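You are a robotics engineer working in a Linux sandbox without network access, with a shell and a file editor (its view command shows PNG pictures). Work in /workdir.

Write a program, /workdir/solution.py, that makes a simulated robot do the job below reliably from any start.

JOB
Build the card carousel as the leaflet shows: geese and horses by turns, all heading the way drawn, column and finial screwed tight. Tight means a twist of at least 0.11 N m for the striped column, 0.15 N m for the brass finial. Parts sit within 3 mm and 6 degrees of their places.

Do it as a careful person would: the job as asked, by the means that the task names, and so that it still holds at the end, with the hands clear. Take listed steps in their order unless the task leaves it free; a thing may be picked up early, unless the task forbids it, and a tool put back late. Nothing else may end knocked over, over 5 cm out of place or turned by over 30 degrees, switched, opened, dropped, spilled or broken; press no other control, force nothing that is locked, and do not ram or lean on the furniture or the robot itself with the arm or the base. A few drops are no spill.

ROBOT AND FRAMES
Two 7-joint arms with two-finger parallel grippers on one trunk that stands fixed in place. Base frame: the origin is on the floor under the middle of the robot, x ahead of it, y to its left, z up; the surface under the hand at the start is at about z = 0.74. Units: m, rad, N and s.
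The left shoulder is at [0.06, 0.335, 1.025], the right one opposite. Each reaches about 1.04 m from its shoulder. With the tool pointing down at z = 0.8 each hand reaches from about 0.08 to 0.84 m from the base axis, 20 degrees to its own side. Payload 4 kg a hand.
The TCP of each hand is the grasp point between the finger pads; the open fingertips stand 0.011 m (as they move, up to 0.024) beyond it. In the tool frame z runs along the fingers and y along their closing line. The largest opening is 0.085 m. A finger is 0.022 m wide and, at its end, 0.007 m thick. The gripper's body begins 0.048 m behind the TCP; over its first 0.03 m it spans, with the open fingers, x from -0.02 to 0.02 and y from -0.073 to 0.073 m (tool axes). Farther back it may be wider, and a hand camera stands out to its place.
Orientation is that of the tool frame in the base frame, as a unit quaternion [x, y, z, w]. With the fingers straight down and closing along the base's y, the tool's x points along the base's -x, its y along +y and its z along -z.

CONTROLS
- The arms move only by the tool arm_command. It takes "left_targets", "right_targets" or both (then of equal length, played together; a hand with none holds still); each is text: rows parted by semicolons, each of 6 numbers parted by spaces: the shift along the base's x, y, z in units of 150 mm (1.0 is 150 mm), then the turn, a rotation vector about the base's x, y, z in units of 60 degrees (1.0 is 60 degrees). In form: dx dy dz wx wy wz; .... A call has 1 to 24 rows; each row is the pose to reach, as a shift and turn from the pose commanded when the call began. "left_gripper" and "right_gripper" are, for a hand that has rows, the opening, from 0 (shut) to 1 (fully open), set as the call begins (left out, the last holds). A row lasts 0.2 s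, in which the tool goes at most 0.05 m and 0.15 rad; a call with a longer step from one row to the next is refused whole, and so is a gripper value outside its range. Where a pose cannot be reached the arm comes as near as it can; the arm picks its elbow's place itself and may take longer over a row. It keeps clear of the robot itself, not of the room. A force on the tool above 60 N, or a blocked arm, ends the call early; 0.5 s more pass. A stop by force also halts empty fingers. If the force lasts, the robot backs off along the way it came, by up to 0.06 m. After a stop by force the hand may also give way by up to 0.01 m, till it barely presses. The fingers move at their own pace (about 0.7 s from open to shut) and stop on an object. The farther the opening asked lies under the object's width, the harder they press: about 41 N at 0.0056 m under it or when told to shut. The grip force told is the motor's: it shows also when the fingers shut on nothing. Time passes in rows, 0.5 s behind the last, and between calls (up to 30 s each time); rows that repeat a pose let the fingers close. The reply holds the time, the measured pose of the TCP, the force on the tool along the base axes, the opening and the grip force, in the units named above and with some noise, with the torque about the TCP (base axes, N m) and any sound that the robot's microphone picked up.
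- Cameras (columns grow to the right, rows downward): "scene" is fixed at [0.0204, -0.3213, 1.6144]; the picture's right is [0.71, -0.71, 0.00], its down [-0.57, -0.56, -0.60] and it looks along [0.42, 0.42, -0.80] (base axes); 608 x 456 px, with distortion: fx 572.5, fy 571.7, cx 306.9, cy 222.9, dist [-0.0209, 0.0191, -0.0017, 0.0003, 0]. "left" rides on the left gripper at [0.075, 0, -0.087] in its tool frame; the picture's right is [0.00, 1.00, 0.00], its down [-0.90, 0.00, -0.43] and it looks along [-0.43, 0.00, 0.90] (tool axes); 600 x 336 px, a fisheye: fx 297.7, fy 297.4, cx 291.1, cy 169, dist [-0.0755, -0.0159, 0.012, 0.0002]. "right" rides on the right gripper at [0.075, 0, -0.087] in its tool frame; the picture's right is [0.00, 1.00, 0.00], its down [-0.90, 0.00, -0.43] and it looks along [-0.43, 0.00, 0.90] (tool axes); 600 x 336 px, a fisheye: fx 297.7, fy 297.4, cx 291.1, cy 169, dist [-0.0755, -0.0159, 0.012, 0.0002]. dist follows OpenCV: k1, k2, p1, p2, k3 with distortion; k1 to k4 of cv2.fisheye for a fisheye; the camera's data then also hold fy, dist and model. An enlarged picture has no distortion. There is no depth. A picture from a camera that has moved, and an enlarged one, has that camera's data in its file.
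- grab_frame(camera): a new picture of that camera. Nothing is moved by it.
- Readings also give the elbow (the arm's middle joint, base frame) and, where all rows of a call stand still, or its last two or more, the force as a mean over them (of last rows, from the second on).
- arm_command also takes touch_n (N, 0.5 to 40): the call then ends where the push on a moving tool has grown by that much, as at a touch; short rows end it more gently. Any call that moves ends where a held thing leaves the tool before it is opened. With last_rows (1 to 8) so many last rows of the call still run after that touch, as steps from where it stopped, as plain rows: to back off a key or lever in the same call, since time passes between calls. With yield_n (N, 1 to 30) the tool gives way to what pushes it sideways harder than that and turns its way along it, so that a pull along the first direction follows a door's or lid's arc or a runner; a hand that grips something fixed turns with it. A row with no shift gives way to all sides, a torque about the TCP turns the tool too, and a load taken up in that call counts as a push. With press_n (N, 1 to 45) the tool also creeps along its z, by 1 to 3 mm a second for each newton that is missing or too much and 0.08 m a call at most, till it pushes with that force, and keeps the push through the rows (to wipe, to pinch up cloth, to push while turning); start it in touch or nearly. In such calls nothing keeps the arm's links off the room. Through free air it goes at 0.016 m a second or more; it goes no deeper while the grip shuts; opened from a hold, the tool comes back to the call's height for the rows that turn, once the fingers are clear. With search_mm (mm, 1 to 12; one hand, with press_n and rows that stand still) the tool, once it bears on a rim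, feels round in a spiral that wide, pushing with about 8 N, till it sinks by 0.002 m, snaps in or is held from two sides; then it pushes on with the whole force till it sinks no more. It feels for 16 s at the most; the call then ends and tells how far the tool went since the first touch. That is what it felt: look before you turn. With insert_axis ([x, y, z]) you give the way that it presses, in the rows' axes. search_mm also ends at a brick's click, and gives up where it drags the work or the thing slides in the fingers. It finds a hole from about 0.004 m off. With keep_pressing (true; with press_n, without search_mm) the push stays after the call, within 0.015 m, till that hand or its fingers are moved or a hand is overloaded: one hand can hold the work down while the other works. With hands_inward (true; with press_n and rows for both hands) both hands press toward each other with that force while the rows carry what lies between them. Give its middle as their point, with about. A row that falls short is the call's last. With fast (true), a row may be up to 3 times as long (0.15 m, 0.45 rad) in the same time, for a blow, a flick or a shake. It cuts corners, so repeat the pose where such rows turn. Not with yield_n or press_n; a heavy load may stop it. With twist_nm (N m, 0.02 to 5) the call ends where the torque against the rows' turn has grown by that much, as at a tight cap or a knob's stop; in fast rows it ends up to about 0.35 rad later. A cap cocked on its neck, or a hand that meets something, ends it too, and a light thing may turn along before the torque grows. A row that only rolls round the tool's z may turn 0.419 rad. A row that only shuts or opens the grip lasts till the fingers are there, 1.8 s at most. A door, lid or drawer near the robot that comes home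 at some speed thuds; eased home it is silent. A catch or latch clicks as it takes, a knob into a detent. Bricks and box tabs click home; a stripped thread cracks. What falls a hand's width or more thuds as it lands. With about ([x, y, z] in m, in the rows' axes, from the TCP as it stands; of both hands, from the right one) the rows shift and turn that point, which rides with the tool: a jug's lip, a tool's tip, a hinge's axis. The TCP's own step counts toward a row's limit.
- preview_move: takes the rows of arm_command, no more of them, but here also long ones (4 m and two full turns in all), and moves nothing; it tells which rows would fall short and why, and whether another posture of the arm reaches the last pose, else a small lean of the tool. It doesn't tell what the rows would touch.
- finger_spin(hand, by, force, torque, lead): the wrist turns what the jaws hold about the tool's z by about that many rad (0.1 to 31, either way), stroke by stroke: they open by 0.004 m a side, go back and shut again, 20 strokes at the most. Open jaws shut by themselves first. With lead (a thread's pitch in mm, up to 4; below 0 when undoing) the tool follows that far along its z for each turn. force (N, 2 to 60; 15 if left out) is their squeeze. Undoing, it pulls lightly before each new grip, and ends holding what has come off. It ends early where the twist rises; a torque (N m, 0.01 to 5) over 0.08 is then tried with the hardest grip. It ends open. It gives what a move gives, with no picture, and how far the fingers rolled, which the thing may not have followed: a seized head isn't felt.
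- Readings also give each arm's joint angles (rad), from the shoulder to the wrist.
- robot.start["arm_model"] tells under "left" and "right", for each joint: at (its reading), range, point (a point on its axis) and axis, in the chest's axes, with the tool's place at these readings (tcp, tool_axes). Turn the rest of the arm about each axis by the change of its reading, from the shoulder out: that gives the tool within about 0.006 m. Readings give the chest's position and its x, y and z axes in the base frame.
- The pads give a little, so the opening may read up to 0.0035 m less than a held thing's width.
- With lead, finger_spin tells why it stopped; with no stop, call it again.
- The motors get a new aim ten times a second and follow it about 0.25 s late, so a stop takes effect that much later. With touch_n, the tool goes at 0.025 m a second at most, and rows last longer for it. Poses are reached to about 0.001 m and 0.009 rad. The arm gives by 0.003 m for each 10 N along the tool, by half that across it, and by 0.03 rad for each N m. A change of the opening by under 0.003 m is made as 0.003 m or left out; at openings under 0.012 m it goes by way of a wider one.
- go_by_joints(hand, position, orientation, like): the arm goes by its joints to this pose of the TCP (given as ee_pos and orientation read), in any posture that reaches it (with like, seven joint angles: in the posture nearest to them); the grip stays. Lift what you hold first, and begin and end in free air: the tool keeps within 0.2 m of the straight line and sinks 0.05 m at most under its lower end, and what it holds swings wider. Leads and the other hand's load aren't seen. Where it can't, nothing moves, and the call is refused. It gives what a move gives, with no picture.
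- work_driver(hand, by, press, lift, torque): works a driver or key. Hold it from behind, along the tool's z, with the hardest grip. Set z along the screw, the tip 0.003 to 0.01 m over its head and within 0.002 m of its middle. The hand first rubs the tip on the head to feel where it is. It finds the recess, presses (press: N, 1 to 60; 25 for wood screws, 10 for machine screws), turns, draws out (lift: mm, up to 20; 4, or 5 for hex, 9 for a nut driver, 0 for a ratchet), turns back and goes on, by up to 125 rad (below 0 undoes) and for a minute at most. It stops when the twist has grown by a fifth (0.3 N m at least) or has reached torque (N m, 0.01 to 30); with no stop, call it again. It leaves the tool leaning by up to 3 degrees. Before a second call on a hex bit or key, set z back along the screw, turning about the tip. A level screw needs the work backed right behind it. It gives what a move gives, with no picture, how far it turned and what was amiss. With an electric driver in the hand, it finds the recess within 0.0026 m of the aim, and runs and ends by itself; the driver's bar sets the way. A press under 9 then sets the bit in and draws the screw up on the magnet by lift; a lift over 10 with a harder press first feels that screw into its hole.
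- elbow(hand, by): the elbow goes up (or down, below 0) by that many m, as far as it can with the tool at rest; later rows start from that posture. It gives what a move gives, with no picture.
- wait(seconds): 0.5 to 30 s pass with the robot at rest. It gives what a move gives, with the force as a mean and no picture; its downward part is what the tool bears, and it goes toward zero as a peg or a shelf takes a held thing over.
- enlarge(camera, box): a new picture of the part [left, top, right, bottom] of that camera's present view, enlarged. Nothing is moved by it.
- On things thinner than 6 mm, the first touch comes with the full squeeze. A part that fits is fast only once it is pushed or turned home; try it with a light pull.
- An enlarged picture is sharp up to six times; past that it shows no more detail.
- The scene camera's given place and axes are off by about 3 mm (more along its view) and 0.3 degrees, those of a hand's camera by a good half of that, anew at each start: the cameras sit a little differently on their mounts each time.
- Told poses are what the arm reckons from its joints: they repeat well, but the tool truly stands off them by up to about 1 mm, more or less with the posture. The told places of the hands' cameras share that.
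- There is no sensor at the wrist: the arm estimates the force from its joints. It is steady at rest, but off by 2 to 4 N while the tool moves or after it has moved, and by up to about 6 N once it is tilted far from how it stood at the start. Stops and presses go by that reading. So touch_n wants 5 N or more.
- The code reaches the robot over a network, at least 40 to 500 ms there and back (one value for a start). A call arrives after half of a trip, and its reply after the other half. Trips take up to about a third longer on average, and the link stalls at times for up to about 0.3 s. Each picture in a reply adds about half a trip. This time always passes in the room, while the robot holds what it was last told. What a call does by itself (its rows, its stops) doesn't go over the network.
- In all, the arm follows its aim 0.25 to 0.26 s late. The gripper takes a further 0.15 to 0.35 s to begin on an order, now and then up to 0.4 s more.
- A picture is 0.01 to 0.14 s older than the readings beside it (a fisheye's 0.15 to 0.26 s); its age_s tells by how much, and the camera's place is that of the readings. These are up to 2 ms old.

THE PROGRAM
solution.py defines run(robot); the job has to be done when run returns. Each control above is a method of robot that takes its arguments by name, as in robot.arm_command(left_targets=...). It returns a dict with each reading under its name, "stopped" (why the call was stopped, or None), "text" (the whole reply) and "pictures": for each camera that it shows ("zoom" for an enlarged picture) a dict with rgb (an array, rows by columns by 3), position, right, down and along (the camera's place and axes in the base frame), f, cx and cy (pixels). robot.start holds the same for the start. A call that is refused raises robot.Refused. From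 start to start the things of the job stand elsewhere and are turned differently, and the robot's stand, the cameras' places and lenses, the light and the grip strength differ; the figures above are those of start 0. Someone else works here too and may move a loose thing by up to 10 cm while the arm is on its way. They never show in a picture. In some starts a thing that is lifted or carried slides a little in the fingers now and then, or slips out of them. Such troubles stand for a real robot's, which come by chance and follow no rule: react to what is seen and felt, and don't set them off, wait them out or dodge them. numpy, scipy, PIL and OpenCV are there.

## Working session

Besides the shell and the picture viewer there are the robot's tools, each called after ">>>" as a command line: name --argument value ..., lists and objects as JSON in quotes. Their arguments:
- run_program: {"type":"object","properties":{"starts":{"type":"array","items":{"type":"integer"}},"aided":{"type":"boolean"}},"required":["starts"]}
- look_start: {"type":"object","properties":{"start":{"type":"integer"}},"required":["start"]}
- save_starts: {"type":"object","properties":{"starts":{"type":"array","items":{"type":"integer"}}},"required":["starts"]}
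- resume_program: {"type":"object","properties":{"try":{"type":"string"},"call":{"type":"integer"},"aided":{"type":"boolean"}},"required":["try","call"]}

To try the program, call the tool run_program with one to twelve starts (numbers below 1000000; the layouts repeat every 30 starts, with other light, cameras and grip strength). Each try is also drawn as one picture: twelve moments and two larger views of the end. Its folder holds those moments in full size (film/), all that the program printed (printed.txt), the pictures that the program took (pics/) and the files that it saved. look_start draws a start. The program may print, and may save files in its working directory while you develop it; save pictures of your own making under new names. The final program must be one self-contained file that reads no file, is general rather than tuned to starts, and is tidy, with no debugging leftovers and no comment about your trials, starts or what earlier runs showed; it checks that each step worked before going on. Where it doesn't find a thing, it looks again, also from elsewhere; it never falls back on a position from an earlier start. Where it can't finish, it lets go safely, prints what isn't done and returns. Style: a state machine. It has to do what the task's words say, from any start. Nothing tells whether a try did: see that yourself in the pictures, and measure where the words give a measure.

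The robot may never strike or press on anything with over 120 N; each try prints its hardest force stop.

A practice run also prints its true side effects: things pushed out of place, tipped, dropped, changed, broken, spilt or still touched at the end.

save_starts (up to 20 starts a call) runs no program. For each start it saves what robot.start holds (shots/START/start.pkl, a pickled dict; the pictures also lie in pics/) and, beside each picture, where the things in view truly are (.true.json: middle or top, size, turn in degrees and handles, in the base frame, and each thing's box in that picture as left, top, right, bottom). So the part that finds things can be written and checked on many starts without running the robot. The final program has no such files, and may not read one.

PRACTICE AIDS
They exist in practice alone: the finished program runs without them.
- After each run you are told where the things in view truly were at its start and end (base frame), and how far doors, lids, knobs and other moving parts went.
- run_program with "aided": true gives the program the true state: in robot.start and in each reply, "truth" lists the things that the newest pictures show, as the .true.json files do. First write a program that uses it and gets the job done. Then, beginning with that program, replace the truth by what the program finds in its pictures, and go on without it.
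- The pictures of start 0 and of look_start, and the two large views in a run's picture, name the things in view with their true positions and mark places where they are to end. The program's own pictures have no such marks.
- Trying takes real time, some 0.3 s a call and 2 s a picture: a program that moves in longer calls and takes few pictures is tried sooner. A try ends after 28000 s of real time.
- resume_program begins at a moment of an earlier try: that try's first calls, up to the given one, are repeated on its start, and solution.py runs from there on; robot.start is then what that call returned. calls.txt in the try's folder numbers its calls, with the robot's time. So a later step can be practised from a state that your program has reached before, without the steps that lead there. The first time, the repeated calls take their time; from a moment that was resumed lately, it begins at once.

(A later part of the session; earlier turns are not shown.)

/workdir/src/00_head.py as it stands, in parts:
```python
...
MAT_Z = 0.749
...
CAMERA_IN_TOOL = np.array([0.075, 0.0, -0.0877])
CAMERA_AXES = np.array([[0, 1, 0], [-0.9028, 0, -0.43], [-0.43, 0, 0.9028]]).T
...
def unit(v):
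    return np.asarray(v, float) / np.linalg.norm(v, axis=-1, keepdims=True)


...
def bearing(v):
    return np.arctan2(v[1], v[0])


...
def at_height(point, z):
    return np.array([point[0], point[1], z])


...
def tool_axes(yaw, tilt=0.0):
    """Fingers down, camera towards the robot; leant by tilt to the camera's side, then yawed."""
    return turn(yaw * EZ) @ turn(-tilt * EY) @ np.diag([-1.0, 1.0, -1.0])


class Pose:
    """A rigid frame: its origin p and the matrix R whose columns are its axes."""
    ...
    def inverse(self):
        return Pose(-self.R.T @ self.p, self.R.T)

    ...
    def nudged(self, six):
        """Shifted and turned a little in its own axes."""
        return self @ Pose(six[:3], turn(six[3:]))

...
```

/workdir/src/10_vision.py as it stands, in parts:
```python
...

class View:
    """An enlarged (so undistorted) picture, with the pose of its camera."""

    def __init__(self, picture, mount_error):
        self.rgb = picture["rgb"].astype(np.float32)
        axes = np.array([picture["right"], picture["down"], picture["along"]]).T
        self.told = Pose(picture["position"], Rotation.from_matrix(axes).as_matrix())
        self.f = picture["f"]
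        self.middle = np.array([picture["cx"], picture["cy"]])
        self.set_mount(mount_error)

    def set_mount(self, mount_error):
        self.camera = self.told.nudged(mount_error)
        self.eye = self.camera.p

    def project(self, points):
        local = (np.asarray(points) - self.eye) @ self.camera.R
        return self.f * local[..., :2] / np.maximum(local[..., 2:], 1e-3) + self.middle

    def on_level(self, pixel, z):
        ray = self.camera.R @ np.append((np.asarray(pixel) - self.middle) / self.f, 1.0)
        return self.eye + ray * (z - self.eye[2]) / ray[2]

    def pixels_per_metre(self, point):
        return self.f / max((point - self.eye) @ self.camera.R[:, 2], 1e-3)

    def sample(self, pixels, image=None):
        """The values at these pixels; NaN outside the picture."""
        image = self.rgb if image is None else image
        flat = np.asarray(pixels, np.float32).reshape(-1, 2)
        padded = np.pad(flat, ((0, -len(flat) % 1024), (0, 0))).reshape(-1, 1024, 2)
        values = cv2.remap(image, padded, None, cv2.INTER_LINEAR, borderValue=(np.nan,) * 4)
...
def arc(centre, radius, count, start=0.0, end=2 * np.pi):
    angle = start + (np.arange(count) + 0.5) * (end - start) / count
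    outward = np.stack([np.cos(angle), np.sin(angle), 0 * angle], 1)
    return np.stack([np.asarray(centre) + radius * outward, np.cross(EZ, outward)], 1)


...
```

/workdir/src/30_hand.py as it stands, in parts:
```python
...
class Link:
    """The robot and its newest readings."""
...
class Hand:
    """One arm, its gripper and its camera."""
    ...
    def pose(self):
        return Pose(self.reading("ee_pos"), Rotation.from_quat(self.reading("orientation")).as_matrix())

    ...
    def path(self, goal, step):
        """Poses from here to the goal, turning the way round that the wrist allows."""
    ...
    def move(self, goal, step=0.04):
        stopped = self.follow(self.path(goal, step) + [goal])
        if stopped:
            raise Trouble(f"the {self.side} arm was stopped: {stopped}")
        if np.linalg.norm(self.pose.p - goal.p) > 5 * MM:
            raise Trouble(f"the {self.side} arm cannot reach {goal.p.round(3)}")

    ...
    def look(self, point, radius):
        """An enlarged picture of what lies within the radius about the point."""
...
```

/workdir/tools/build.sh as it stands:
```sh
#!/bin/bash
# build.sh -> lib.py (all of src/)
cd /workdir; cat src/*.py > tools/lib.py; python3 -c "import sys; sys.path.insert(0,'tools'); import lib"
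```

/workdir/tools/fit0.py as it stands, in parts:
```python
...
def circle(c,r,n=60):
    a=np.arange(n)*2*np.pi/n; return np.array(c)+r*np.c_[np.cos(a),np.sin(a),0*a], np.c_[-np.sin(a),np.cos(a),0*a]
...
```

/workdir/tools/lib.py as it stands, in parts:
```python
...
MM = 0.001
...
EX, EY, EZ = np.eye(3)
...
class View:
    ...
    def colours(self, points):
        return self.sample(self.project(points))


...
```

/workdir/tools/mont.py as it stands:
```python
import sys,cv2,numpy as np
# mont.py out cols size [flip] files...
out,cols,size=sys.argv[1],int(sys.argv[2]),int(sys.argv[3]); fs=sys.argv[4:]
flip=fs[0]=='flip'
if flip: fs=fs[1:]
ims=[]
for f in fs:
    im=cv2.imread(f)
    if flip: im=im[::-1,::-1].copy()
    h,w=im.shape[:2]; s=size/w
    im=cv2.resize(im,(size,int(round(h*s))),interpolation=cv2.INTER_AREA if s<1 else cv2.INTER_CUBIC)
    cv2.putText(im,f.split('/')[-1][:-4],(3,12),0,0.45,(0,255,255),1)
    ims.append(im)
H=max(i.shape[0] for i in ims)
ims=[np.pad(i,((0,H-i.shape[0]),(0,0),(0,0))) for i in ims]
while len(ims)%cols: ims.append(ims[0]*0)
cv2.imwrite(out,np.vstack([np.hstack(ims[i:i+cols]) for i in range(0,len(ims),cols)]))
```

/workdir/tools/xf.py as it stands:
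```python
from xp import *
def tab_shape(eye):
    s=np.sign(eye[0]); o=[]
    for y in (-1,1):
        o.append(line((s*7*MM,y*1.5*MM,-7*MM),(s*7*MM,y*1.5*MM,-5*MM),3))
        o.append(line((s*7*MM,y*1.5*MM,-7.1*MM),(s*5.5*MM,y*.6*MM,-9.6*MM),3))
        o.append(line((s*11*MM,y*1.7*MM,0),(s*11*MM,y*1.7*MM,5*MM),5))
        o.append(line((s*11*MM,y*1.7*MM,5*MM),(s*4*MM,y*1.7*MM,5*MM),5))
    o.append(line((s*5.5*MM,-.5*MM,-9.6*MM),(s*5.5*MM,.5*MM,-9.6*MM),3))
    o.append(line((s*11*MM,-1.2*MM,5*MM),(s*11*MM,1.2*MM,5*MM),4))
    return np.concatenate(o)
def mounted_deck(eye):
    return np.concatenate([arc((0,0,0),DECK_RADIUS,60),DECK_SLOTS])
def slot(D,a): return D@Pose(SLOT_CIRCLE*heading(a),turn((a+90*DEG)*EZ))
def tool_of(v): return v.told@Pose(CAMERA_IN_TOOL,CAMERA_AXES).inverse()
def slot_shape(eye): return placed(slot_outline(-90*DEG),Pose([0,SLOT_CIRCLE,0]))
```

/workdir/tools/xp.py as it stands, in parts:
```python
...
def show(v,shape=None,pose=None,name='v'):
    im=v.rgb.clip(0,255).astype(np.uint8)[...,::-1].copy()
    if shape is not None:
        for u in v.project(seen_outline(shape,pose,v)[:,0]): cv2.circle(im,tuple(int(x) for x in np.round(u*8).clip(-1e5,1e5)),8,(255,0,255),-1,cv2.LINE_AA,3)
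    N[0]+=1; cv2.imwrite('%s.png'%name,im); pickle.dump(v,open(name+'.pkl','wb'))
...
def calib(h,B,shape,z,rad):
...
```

View /workdir/out/m.png

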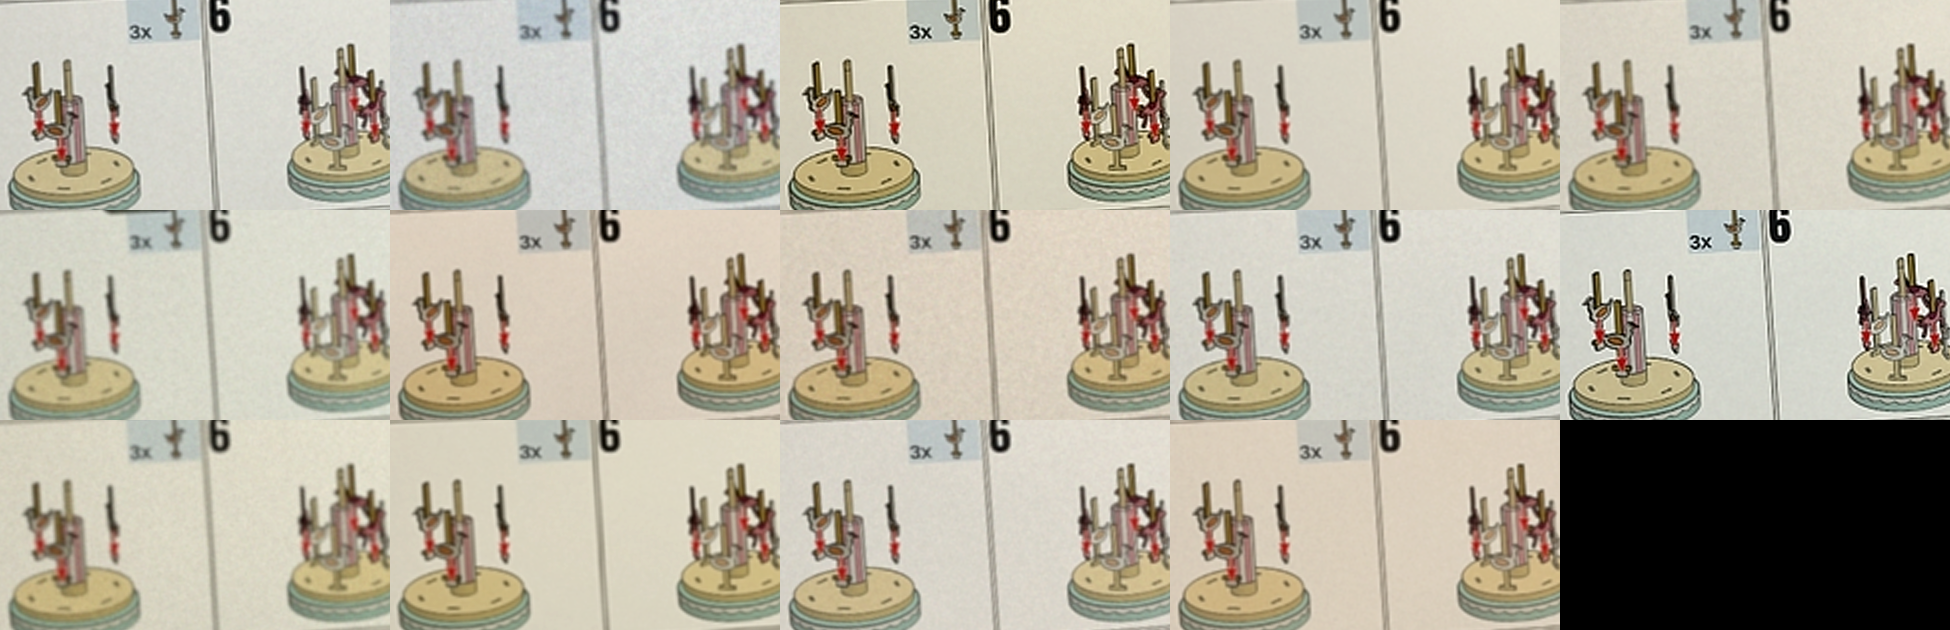

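```bash
cd /workdir
cat > solution.py <<'E'
import sys; sys.path.insert(0,'/workdir/tools')
from xf import *
def run(robot):
    link=Link(robot); L=Hand(link,'left'); R=Hand(link,'right')
    L.move(Pose([0.35,0.42,1.05],tool_axes(120*DEG)))
    C=np.array([0.725,0.061,0.873]); foot=np.array([0.725-0.0965,0.061,0.74]); up=np.array([np.sin(32*DEG),0,np.cos(32*DEG)])
    for n,(y,s) in dict(p5=(0.15,0.14),p6=(0.05,0.14),fin=(0.03,0.05)).items():
        P=foot+s*up+y*EY
        R.move(Pose(P+[-0.07,0,0.09],tool_axes(-3*DEG,25*DEG)))
        show(R.look(P,0.045),None,None,n)
    # figures face-on
    for n,G in dict(goose=[0.43,-0.0935,0.801],horse=[0.43,-0.169,0.801]).items():
        G=np.array(G); R.move(Pose(R.pose.p*[1,1,0]+1.0*EZ,R.pose.R)); R.move(Pose(G+[-0.1,0,0.2],tool_axes(0*DEG,45*DEG))); R.move(Pose(G+[-0.07,0,0.085],tool_axes(0*DEG,45*DEG)))
        show(R.look(G,0.06),None,None,n)
    G=np.array([0.32,-0.191,0.777]); R.move(Pose(G+[0.0,0.0,0.2],tool_axes(-180*DEG,20*DEG))); R.move(Pose(G+[0.0,0.0,0.11],tool_axes(-180*DEG,20*DEG))); show(R.look(G,0.04),None,None,'flag')
E
```

```text
(no output)
```

>>> run_program --starts '[0]'

```text
start 0: the program crashed; ended at 21 s after 14 calls; force stops 0; side effects: none; picture: runs/017_start0/film.png
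truly, at the start (base frame, m): carousel base middle [0.456, 0.062, 0.78], turned -90.0 degrees; plastic washer middle [0.291, 0.197, 0.759], turned -90.0 degrees; carousel deck middle [0.277, 0.331, 0.762], turned 176.0 degrees; carousel goose middle [0.43, -0.093, 0.801], turned -90.0 degrees; carousel horse middle [0.43, -0.169, 0.801], turned -90.0 degrees; carousel goose middle [0.51, -0.244, 0.801], turned -90.0 degrees; carousel horse middle [0.51, -0.094, 0.801], turned -90.0 degrees; carousel goose middle [0.51, -0.169, 0.801], turned -90.0 degrees; carousel horse middle [0.43, -0.244, 0.801], turned -90.0 degrees; striped canopy middle [0.483, 0.327, 0.773], turned -90.0 degrees; pennant flag middle [0.32, -0.191, 0.777], turned -90.0 degrees; striped column middle [0.571, 0.156, 0.764], turned 20.0 degrees; brass finial middle [0.369, -0.093, 0.762], turned 41.0 degrees; carousel leaflet middle [0.725, 0.061, 0.873], turned -90.0 degrees; carousel project board middle [0.401, 0.062, 0.751], turned -90.0 degrees; scalloped mount middle [0.574, -0.515, 0.799], turned -90.0 degrees
truly, at the end (base frame, m): carousel base middle [0.456, 0.062, 0.78], turned -90.0 degrees; plastic washer middle [0.291, 0.197, 0.759], turned -90.0 degrees; carousel deck middle [0.277, 0.331, 0.762], turned 176.0 degrees; carousel goose middle [0.43, -0.093, 0.801], turned -90.0 degrees; carousel horse middle [0.43, -0.169, 0.801], turned -90.0 degrees; carousel goose middle [0.51, -0.244, 0.801], turned -90.0 degrees; carousel horse middle [0.51, -0.094, 0.801], turned -90.0 degrees; carousel goose middle [0.51, -0.169, 0.801], turned -90.0 degrees; carousel horse middle [0.43, -0.244, 0.801], turned -90.0 degrees; striped canopy middle [0.483, 0.327, 0.773], turned -90.0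 degrees; pennant flag middle [0.32, -0.191, 0.777], turned -90.0 degrees; striped column middle [0.571, 0.156, 0.764], turned 20.0 degrees; brass finial middle [0.369, -0.093, 0.762], turned 41.0 degrees; carousel project board middle [0.401, 0.062, 0.751], turned -90.0 degrees; battery light bar middle [0.479, -0.515, 0.757], turned -90.0 degrees; tree layer middle [0.526, -0.515, 0.799], turned -90.0 degrees
Traceback (most recent call last):
  File "solution.py", line 13, in run
    G=np.array(G); R.move(Pose(R.pose.p*[1,1,0]+1.0*EZ,R.pose.R)); R.move(Pose(G+[-0.1,0,0.2],tool_axes(0*DEG,45*DEG))); R.move(Pose(G+[-0.07,0,0.085],tool_axes(0*DEG,45*DEG)))
                                                                                                                         ~~~~~~^^^^^^^^^^^^^^^^^^^^^^^^^^^^^^^^^^^^^^^^^^^^^^^^^
  File "/workdir/tools/lib.py", line 436, in move
    raise Trouble(f"the {self.side} arm cannot reach {goal.p.round(3)}")
lib.Trouble: the right arm cannot reach [ 0.36 -0.17  0.89]
```

```bash
cd /workdir && python3 tools/mont.py out/m.png 3 600 flip runs/017_start0/{p5,p6,fin,goose,horse,flag}.png
```

```text
[ WARN:0@0.036] global loadsave.cpp:275 findDecoder imread_('runs/017_start0/horse.png'): can't open/read file: check file path/integrity
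Traceback (most recent call last):
  File "/workdir/tools/mont.py", line 9, in <module>
    if flip: im=im[::-1,::-1].copy()
                ~~^^^^^^^^^^^
TypeError: 'NoneType' object is not subscriptable
```

View /workdir/out/m.png

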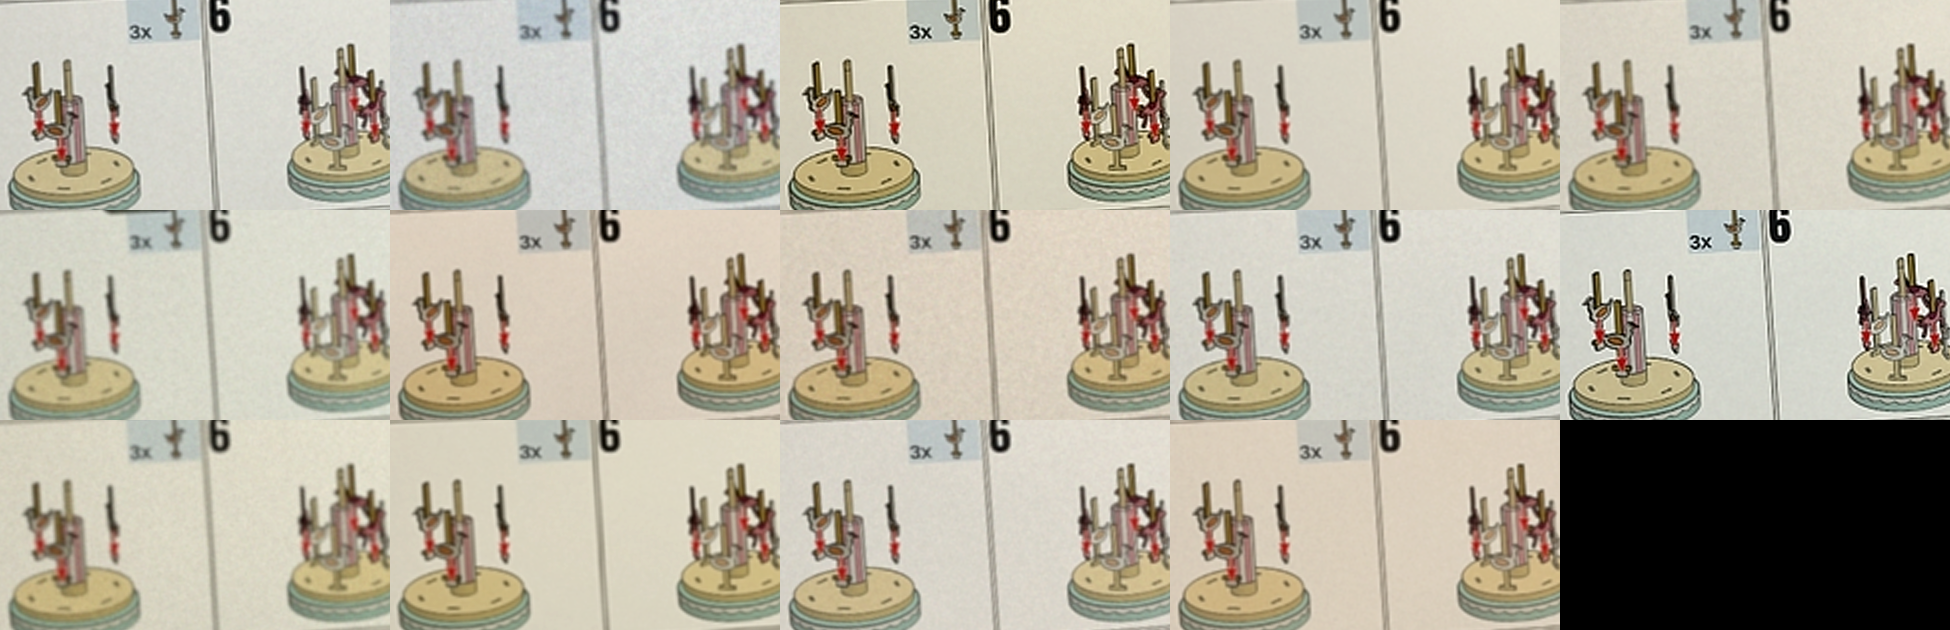

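```bash
cd /workdir && python3 tools/mont.py out/m.png 4 480 flip runs/017_start0/{p5,p6,fin,goose}.png
```

```text
(no output)
```

View /workdir/out/m.png

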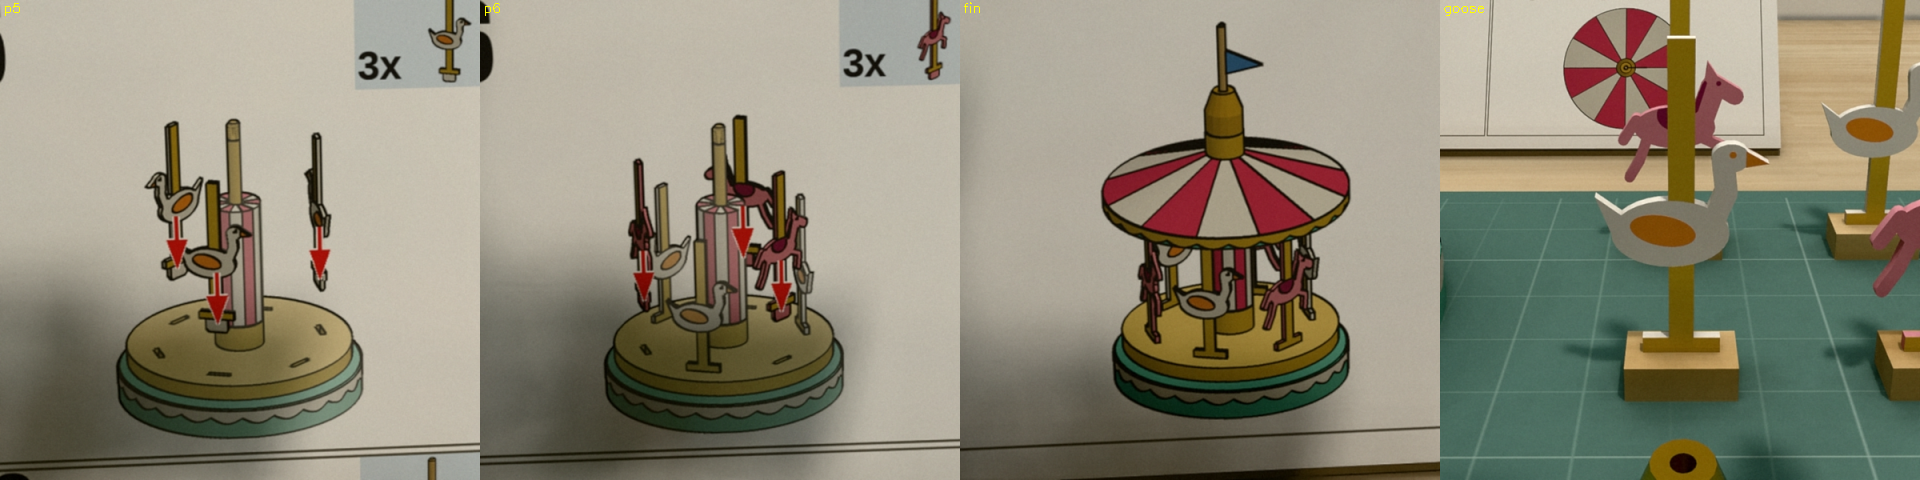

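```bash
cd /workdir && cat > solution.py <<'E'
import sys; sys.path.insert(0,'/workdir/tools')
from xf import *
def run(robot):
    link=Link(robot); L=Hand(link,'left'); R=Hand(link,'right')
    L.move(Pose([0.35,0.42,1.05],tool_axes(120*DEG)))
    B=calib(R,Pose([0.555,-0.13,BASE_TOP]),base_shape,BASE_TOP,0.085)
    R.move(Pose(R.pose.p*[1,1,0]+1.0*EZ,R.pose.R))
    for n,G in dict(goose=[0.53,-0.285,0.801],horse=[0.53,-0.435,0.801]).items():
        G=np.array(G); R.move(Pose(G+[-0.07,0,0.2],tool_axes(-15*DEG,25*DEG))); R.move(Pose(G+[-0.06,0,0.09],tool_axes(-15*DEG,25*DEG)))
        show(R.look(G,0.06),None,None,n)
    G=np.array([0.42,-0.383,0.777]); R.move(Pose(G+[0.0,0.0,0.2],tool_axes(-180*DEG,10*DEG))); R.move(Pose(G+[0.0,0.0,0.08],tool_axes(-180*DEG,10*DEG))); show(R.look(G,0.04),None,None,'flag')
    R.move(Pose(G+[0.0,0.0,0.08],tool_axes(-90*DEG,20*DEG))); show(R.look(G,0.04),None,None,'flag2')
    R.move(Pose(G+[0.0,0.0,0.2],tool_axes(-90*DEG,20*DEG)))
    for k,y in enumerate((0.1,-0.1)):
        R.move(Pose([0.60,-0.16+y,1.05],tool_axes(-5*DEG,10*DEG))); show(R.look(np.array([0.78,-0.16+y,0.8]),0.3),None,None,'leaf%d'%k)
E
```

```text
(no output)
```

>>> run_program --starts '[7]'

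```text
start 7: the program ran to its end; ended at 66 s after 35 calls; force stops 0; side effects: none; picture: runs/018_start7/film.png
truly, at the start (base frame, m): carousel base middle [0.555, -0.13, 0.78], turned -90.0 degrees; plastic washer middle [0.39, 0.005, 0.759], turned -90.0 degrees; carousel deck middle [0.42, 0.125, 0.762], turned -90.0 degrees; carousel goose middle [0.53, -0.285, 0.801], turned -90.0 degrees; carousel horse middle [0.53, -0.36, 0.801], turned -90.0 degrees; carousel goose middle [0.61, -0.435, 0.801], turned -90.0 degrees; carousel horse middle [0.61, -0.285, 0.801], turned -90.0 degrees; carousel goose middle [0.61, -0.36, 0.801], turned -90.0 degrees; carousel horse middle [0.53, -0.435, 0.801], turned -90.0 degrees; striped canopy middle [0.582, 0.135, 0.773], turned -90.0 degrees; pennant flag middle [0.42, -0.383, 0.777], turned -90.0 degrees; striped column middle [0.703, -0.034, 0.755], turned -30.0 degrees; brass finial middle [0.423, -0.329, 0.762], turned 105.0 degrees; carousel project board middle [0.5, -0.13, 0.751], turned -90.0 degrees; tree layer middle [0.626, -0.715, 0.799], turned -90.0 degrees; battery light bar middle [0.579, -0.715, 0.757], turned -90.0 degrees
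truly, at the end (base frame, m): carousel base middle [0.555, -0.13, 0.78], turned -90.0 degrees; plastic washer middle [0.39, 0.005, 0.759], turned -90.0 degrees; carousel deck middle [0.42, 0.125, 0.762], turned -90.0 degrees; carousel goose middle [0.53, -0.285, 0.801], turned -90.0 degrees; carousel horse middle [0.53, -0.36, 0.801], turned -90.0 degrees; carousel goose middle [0.61, -0.435, 0.801], turned -90.0 degrees; carousel horse middle [0.61, -0.285, 0.801], turned -90.0 degrees; carousel goose middle [0.61, -0.36, 0.801], turned -90.0 degrees; carousel horse middle [0.53, -0.435, 0.801], turned -90.0 degrees; striped canopy middle [0.582, 0.135, 0.773], turned -90.0 degrees; pennant flag middle [0.42, -0.383, 0.777], turned -90.0 degrees; striped column middle [0.703, -0.034, 0.755], turned -30.0 degrees; brass finial middle [0.423, -0.329, 0.762], turned 105.0 degrees; carousel leaflet middle [0.835, -0.162, 0.873], turned -92.0 degrees; carousel project board middle [0.5, -0.13, 0.751], turned -90.0 degrees
cal right [ 554.56 -129.41  769.13] [ 0.78 -2.68  1.57 -1.65 -3.47  2.76] 0.6388946511482315
[[-0.08  0.45 -0.2   0.34  0.35 -0.42]
 [ 0.08 -0.57  0.04 -0.07  0.38  0.04]
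 [ 0.11  0.08 -0.03  0.41  0.6  -1.  ]]
```

```bash
cd /workdir && cat > tools/warp.py <<'E'
import sys; sys.path.insert(0,'/workdir/tools')
from xp import *
def warp(v,origin,ux,uy,xr,yr,k=8,grid=5):
    xs=np.arange(xr[0],xr[1],1/k); ys=np.arange(yr[1],yr[0],-1/k)
    P=origin+xs[None,:,None]*MM*ux+ys[:,None,None]*MM*uy
    im=np.nan_to_num(v.colours(P)); im=(255*(im/255)**0.7).clip(0,255).astype(np.uint8)[...,::-1].copy()
    for x in range(int(np.ceil(xr[0]/grid))*grid,xr[1],grid):
        u=int((x-xr[0])*k); im[::4,u]=(255,255,0) if x%(2*grid)==0 else (120,120,0)
        if x%(2*grid)==0: cv2.putText(im,str(x),(u,12),0,.4,(0,0,255),1)
    for y in range(int(np.ceil(yr[0]/grid))*grid+grid,yr[1],grid):
        w=int((yr[1]-y)*k); im[w,::4]=(255,255,0) if y%(2*grid)==0 else (120,120,0)
        if y%(2*grid)==0: cv2.putText(im,str(y),(0,w),0,.4,(0,0,255),1)
    return im
E
python3 - <<'E'
import sys; sys.path.insert(0,'tools')
from warp import *
ld=lambda n:pickle.load(open('runs/018_start7/%s.pkl'%n,'rb'))
a=warp(ld('goose'),np.array([0.53-.0016,-0.285,0.760]),-EY,EZ,(-30,30),(-15,100),9)
b=warp(ld('horse'),np.array([0.53-.0016,-0.435,0.760]),-EY,EZ,(-30,30),(-15,100),9)
c=warp(ld('flag'),np.array([0.42,-0.383,0.760]),-EY,EZ,(-25,30),(-45,70),9)
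cv2.imwrite('out/m.png',np.hstack([a,b,c]))
E
```

```text
(no output)
```

View /workdir/out/m.png

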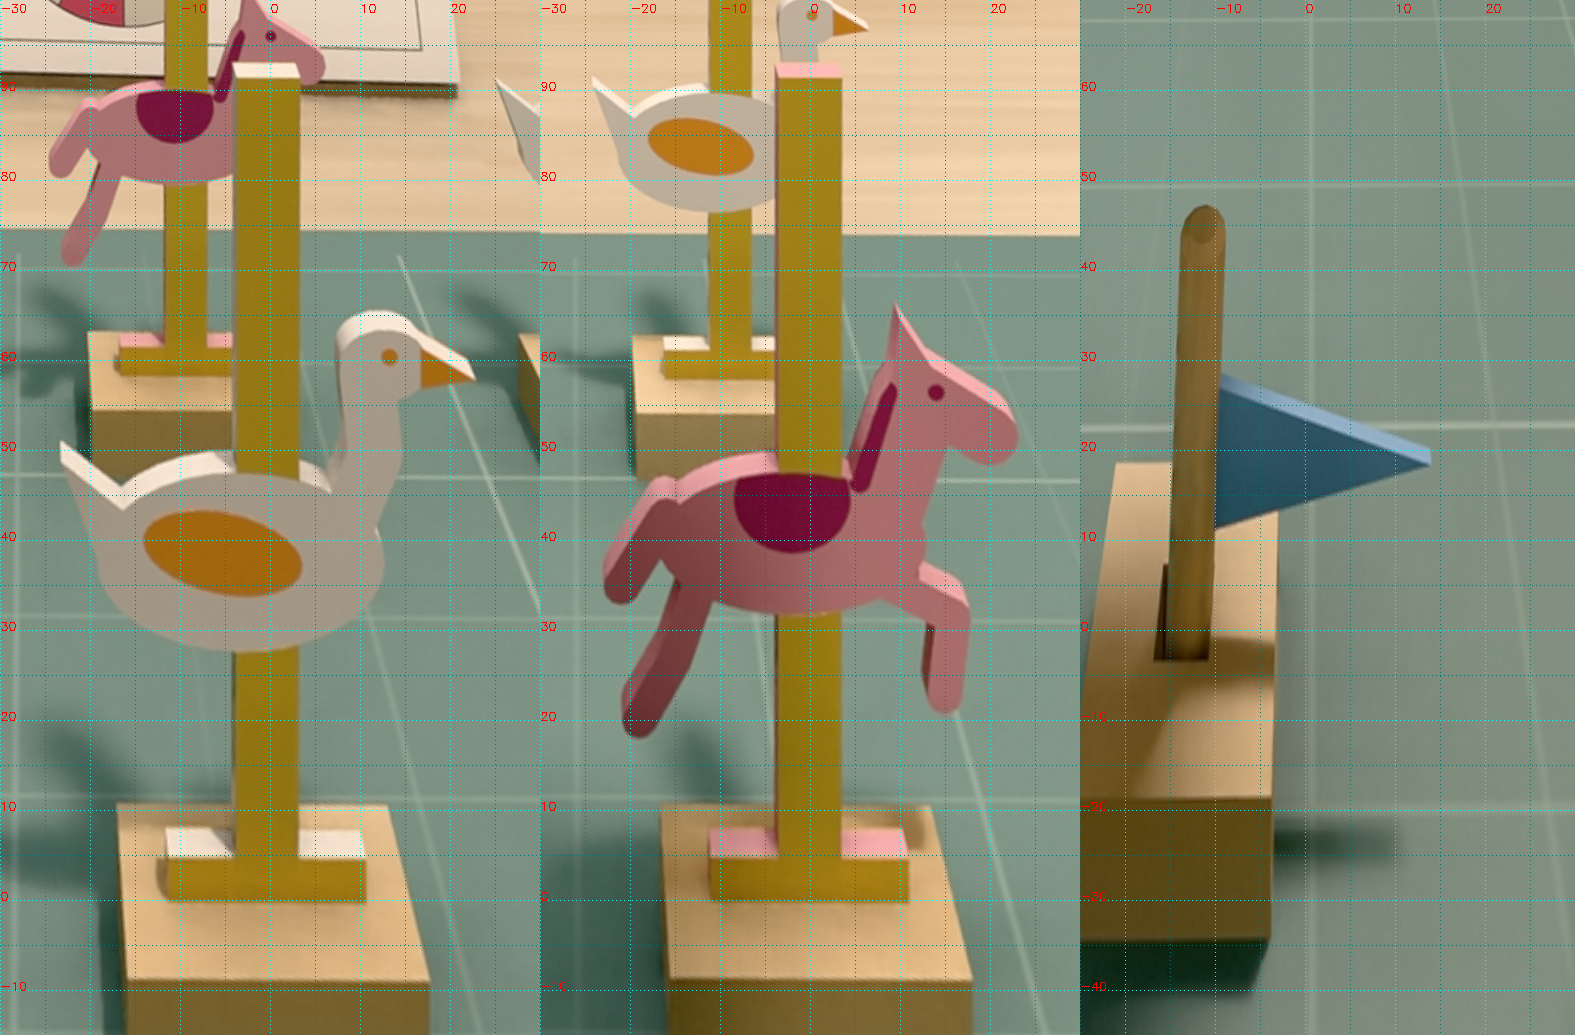

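```bash
cd /workdir
python3 - <<'E'
import re
s=open('src/10_vision.py').read()
old=s[s.index('class View:'):s.index('    def pixels_per_metre')]
new='''class View:
    """A picture of a hand's camera, whole (a fisheye) or enlarged, with the poses of camera and tool."""

    def __init__(self, picture, mount_error):
        self.rgb = picture["rgb"].astype(np.float32)
        axes = np.array([picture["right"], picture["down"], picture["along"]]).T
        self.told = Pose(picture["position"], Rotation.from_matrix(axes).as_matrix())
        self.tool = self.told @ CAMERA.inverse()
        self.f = picture["f"]
        self.middle = np.array([picture["cx"], picture["cy"]])
        self.fisheye = picture["dist"] if picture.get("model") == "fisheye" else None
        self.set_mount(mount_error)

    def set_mount(self, mount_error):
        self.camera = self.told.nudged(mount_error)
        self.eye = self.camera.p

    def project(self, points):
        local = (np.asarray(points) - self.eye) @ self.camera.R
        if self.fisheye is not None:
            return self.f * through_fisheye(local, self.fisheye) + self.middle
        return self.f * local[..., :2] / np.maximum(local[..., 2:], 1e-3) + self.middle

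'''
s=s.replace(old,new).replace('class View:','''def through_fisheye(local, distortion):
    """Where points in a fisheye camera's axes are seen, in focal lengths from the picture's middle."""
    angle = np.minimum(np.arctan2(np.hypot(local[..., 0], local[..., 1]), local[..., 2]), 1.4)
    bent = angle * np.polyval(np.append(distortion[::-1], 1), angle ** 2)
    return bent[..., None] * unit(local[..., :2] + 1e-9)


class View:''',1)
open('src/10_vision.py','w').write(s)
h=open('src/00_head.py').read()
h=h.rstrip('\n')+'''


CAMERA = Pose(CAMERA_IN_TOOL, CAMERA_AXES)


'''
open('src/00_head.py','w').write(h)
E
tools/build.sh; python3 - <<'E'
import sys; sys.path.insert(0,'/workdir/tools')
from xp import *
import glob
pts={}
for f in sorted(glob.glob('runs/01[56]_*/survey.pkl')):
    O=pickle.load(open(f,'rb')); T={}
    for o in O:
        for t in o['truth']: T[(t['name'],tuple(np.round(t['centre'],2)))]=t
    T=list(T.values()); g=lambda n:[t for t in T if n in t['name']]
    B=np.array(g('base')[0]['centre'])
    for o in O:
        v=View(o['pic'],np.zeros(6))
        def col(P):
            P=np.atleast_2d(P); u=v.project(P); ok=(u[:,1]<195)&(u[:,1]>3)&(abs(u[:,0]-300)<240)
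            return v.colours(P)[ok]
        xs,ys=np.meshgrid(np.arange(-.2,.09,.01),np.arange(-.37,.37,.01)); M=col(np.stack([B[0]+xs.ravel(),B[1]+ys.ravel(),0*xs.ravel()+MAT_Z],1))
        if len(M)<200: continue
        m=np.median(np.log(M+5),0)
        def add(n,P):
            c=col(P)
            if len(c): pts.setdefault(n,[]).extend(np.log(c+5)-m)
        ring=lambda c,r,z,n=6:arc(at_height(c,z),r,n)[:,0]
        pts.setdefault('mat',[]).extend((np.log(M+5)-m)[::60])
        add('base',ring(B,.055,.769))
        for t in g('washer'): add('washer',ring(t['centre'],.0105,.761,4))
        for t in g('deck'): add('deck',ring(t['centre'],.04,.759))
        for t in g('canopy'): add('canopy',ring(t['centre'],.05,.767,11))
        for t in g('finial'): add('finial',ring(t['centre'],.006,.768,4))
        for t in g('horse'): add('horse',at_height(t['centre'],.797)+[0,.008,0]); add('block',at_height(t['centre'],.760)+np.array([[.006,.012,0],[-.006,-.012,0]]))
        for t in g('goose'): add('goose',at_height(t['centre'],.798)+[0,-.008,0])
        add('table',np.array([B[0]+.14,B[1]-.28,.74])+np.array([[0,0,0],[0,-.05,0],[.03,-.05,0]]))
im=np.full((700,1400,3),255,np.uint8)
C=dict(mat=(0,90,0),base=(200,220,0),washer=(255,0,0),deck=(0,200,220),canopy=(0,0,255),finial=(0,90,120),horse=(255,0,255),block=(0,130,255),goose=(120,120,120),table=(0,0,0))
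for i,(n,p) in enumerate(pts.items()):
    p=np.array(p); a,b,l=p[:,0]-p[:,1],p[:,2]-p[:,1],p.mean(1)
    print(n,len(p),'rg',np.percentile(a,[5,50,95]),'bg',np.percentile(b,[5,50,95]),'l',np.percentile(l,[5,50,95]))
    for x,y,z in zip(a,b,l):
        cv2.circle(im,(int(150+x*300),int(200-y*300)),2,C[n],-1); cv2.circle(im,(int(850+x*300),int(400-z*300)),2,C[n],-1)
    cv2.putText(im,n,(5,450+i*22),0,.7,C[n],2)
cv2.imwrite('out/m.png',im)
E
```

```text
mat 1473 rg [-0.19 -0.02  0.63] bg [-0.29  0.    0.1 ] l [-0.49 -0.    0.48]
base 317 rg [-0.22 -0.14 -0.09] bg [-0.03 -0.02  0.01] l [0.21 0.42 0.52]
canopy 456 rg [0.19 0.51 1.27] bg [0.01 0.11 0.41] l [-0.23  0.28  0.67]
finial 106 rg [0.25 0.41 0.51] bg [-2.59 -1.41 -0.36] l [-1.48 -0.77  0.52]
horse 133 rg [0.31 0.56 0.92] bg [-0.22  0.07  0.21] l [-0.57 -0.01  0.41]
block 305 rg [0.2  0.4  0.65] bg [-0.4  -0.21 -0.02] l [-0.43  0.1   0.36]
goose 142 rg [0.08 0.25 0.34] bg [-0.15 -0.03  0.01] l [-0.23  0.13  0.39]
table 132 rg [0.26 0.36 0.42] bg [-0.16 -0.13 -0.1 ] l [0.34 0.48 0.58]
washer 112 rg [-0.4  -0.17  0.12] bg [0.21 0.38 0.5 ] l [0.04 0.15 0.51]
deck 117 rg [0.31 0.36 0.42] bg [-0.39 -0.34 -0.22] l [0.21 0.42 0.54]
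```

View /workdir/out/m.png

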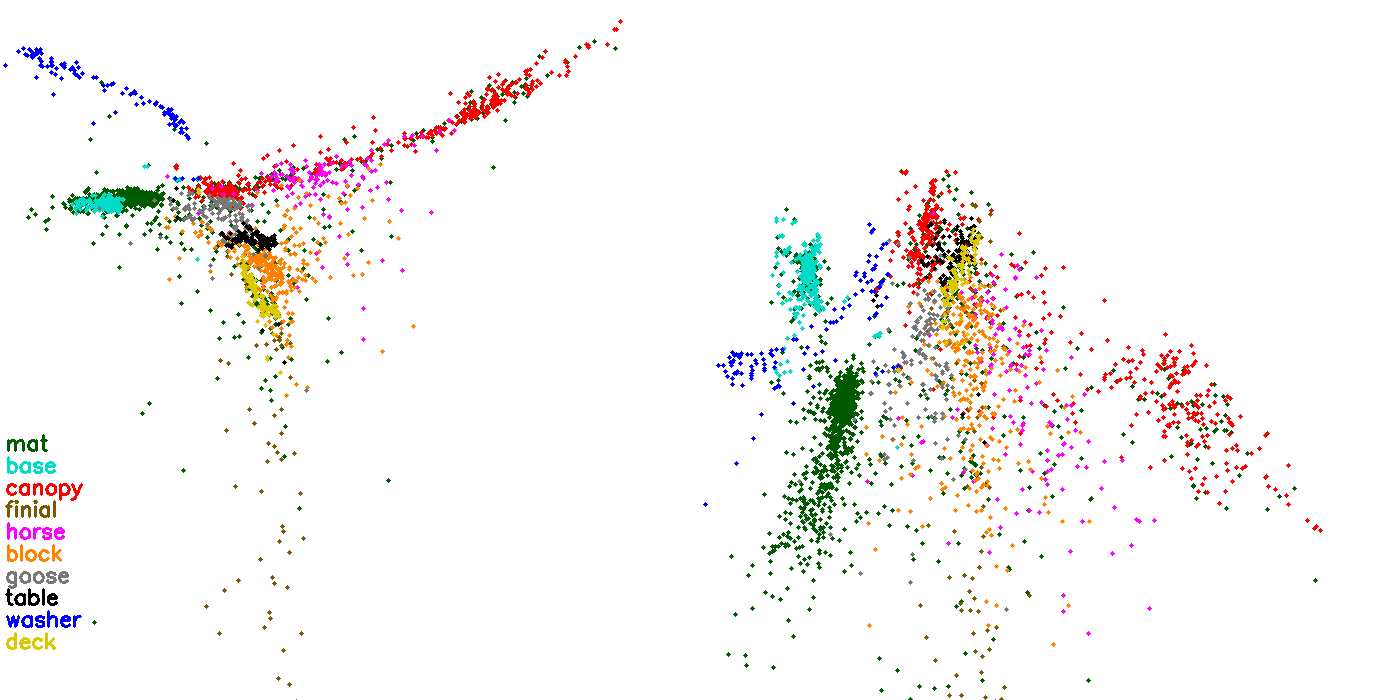

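```bash
cd /workdir && python3 - <<'E'
import sys; sys.path.insert(0,'tools')
from warp import *
ld=lambda n:pickle.load(open('runs/018_start7/%s.pkl'%n,'rb'))
a,b=ld('leaf0'),ld('leaf1')
for v in (a,b): v.fisheye=None
sift=cv2.SIFT_create(); g=lambda v:cv2.cvtColor(v.rgb.astype(np.uint8),cv2.COLOR_RGB2GRAY)
k0,d0=sift.detectAndCompute(g(a),None); k1,d1=sift.detectAndCompute(g(b),None)
m=[x for x,y in cv2.BFMatcher().knnMatch(d0,d1,2) if x.distance<.75*y.distance]
P=[]
for x in m:
    r=[v.camera.R@np.append((np.array(u)-v.middle)/v.f,1) for v,u in ((a,k0[x.queryIdx].pt),(b,k1[x.trainIdx].pt))]
    t,res,_,_=np.linalg.lstsq(np.stack([r[0],-r[1]],1),b.eye-a.eye,rcond=None)
    if np.sqrt(res)<0.001: P.append(a.eye+t[0]*r[0])
P=np.array(P); P=P[(P[:,2]>.75)&(P[:,2]<1.01)&(P[:,0]>.7)]
for i in range(4):
    c=P.mean(0); n=np.linalg.svd(P-c)[2][2]; d=(P-c)@n; P=P[abs(d)<max(2.5*np.median(abs(d)),.0005)*1.5]
n*=-np.sign(n[0]); print(len(P),c,n,'lean',np.degrees(np.arcsin(n[2])),'yaw',np.degrees(bearing(-n)),d.std())
ux=unit(np.cross(EZ,n)); up=np.cross(n,ux); ux=ux*-np.sign(ux[1])
C=np.array([0.835,-0.162,0.74]); fw=unit(-n*[1,1,0]); t=((c-C)@n)/(fw@n); F=C+t*fw; print('foot rel centre',t)
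import glob
for v in (a,b): pass
A=warp(a,F,ux,up,(-230,230),(-20,330),2,25); B=warp(b,F,ux,up,(-230,230),(-20,330),2,25)
cv2.imwrite('out/m.png',np.hstack([A,B]))
E
```

```text
84 [ 0.81 -0.14  0.87] [-0.87  0.05  0.49] lean 29.628026106278956 yaw -3.1613750075675986 0.0004390143682624746
foot rel centre -0.09756122079978245
```

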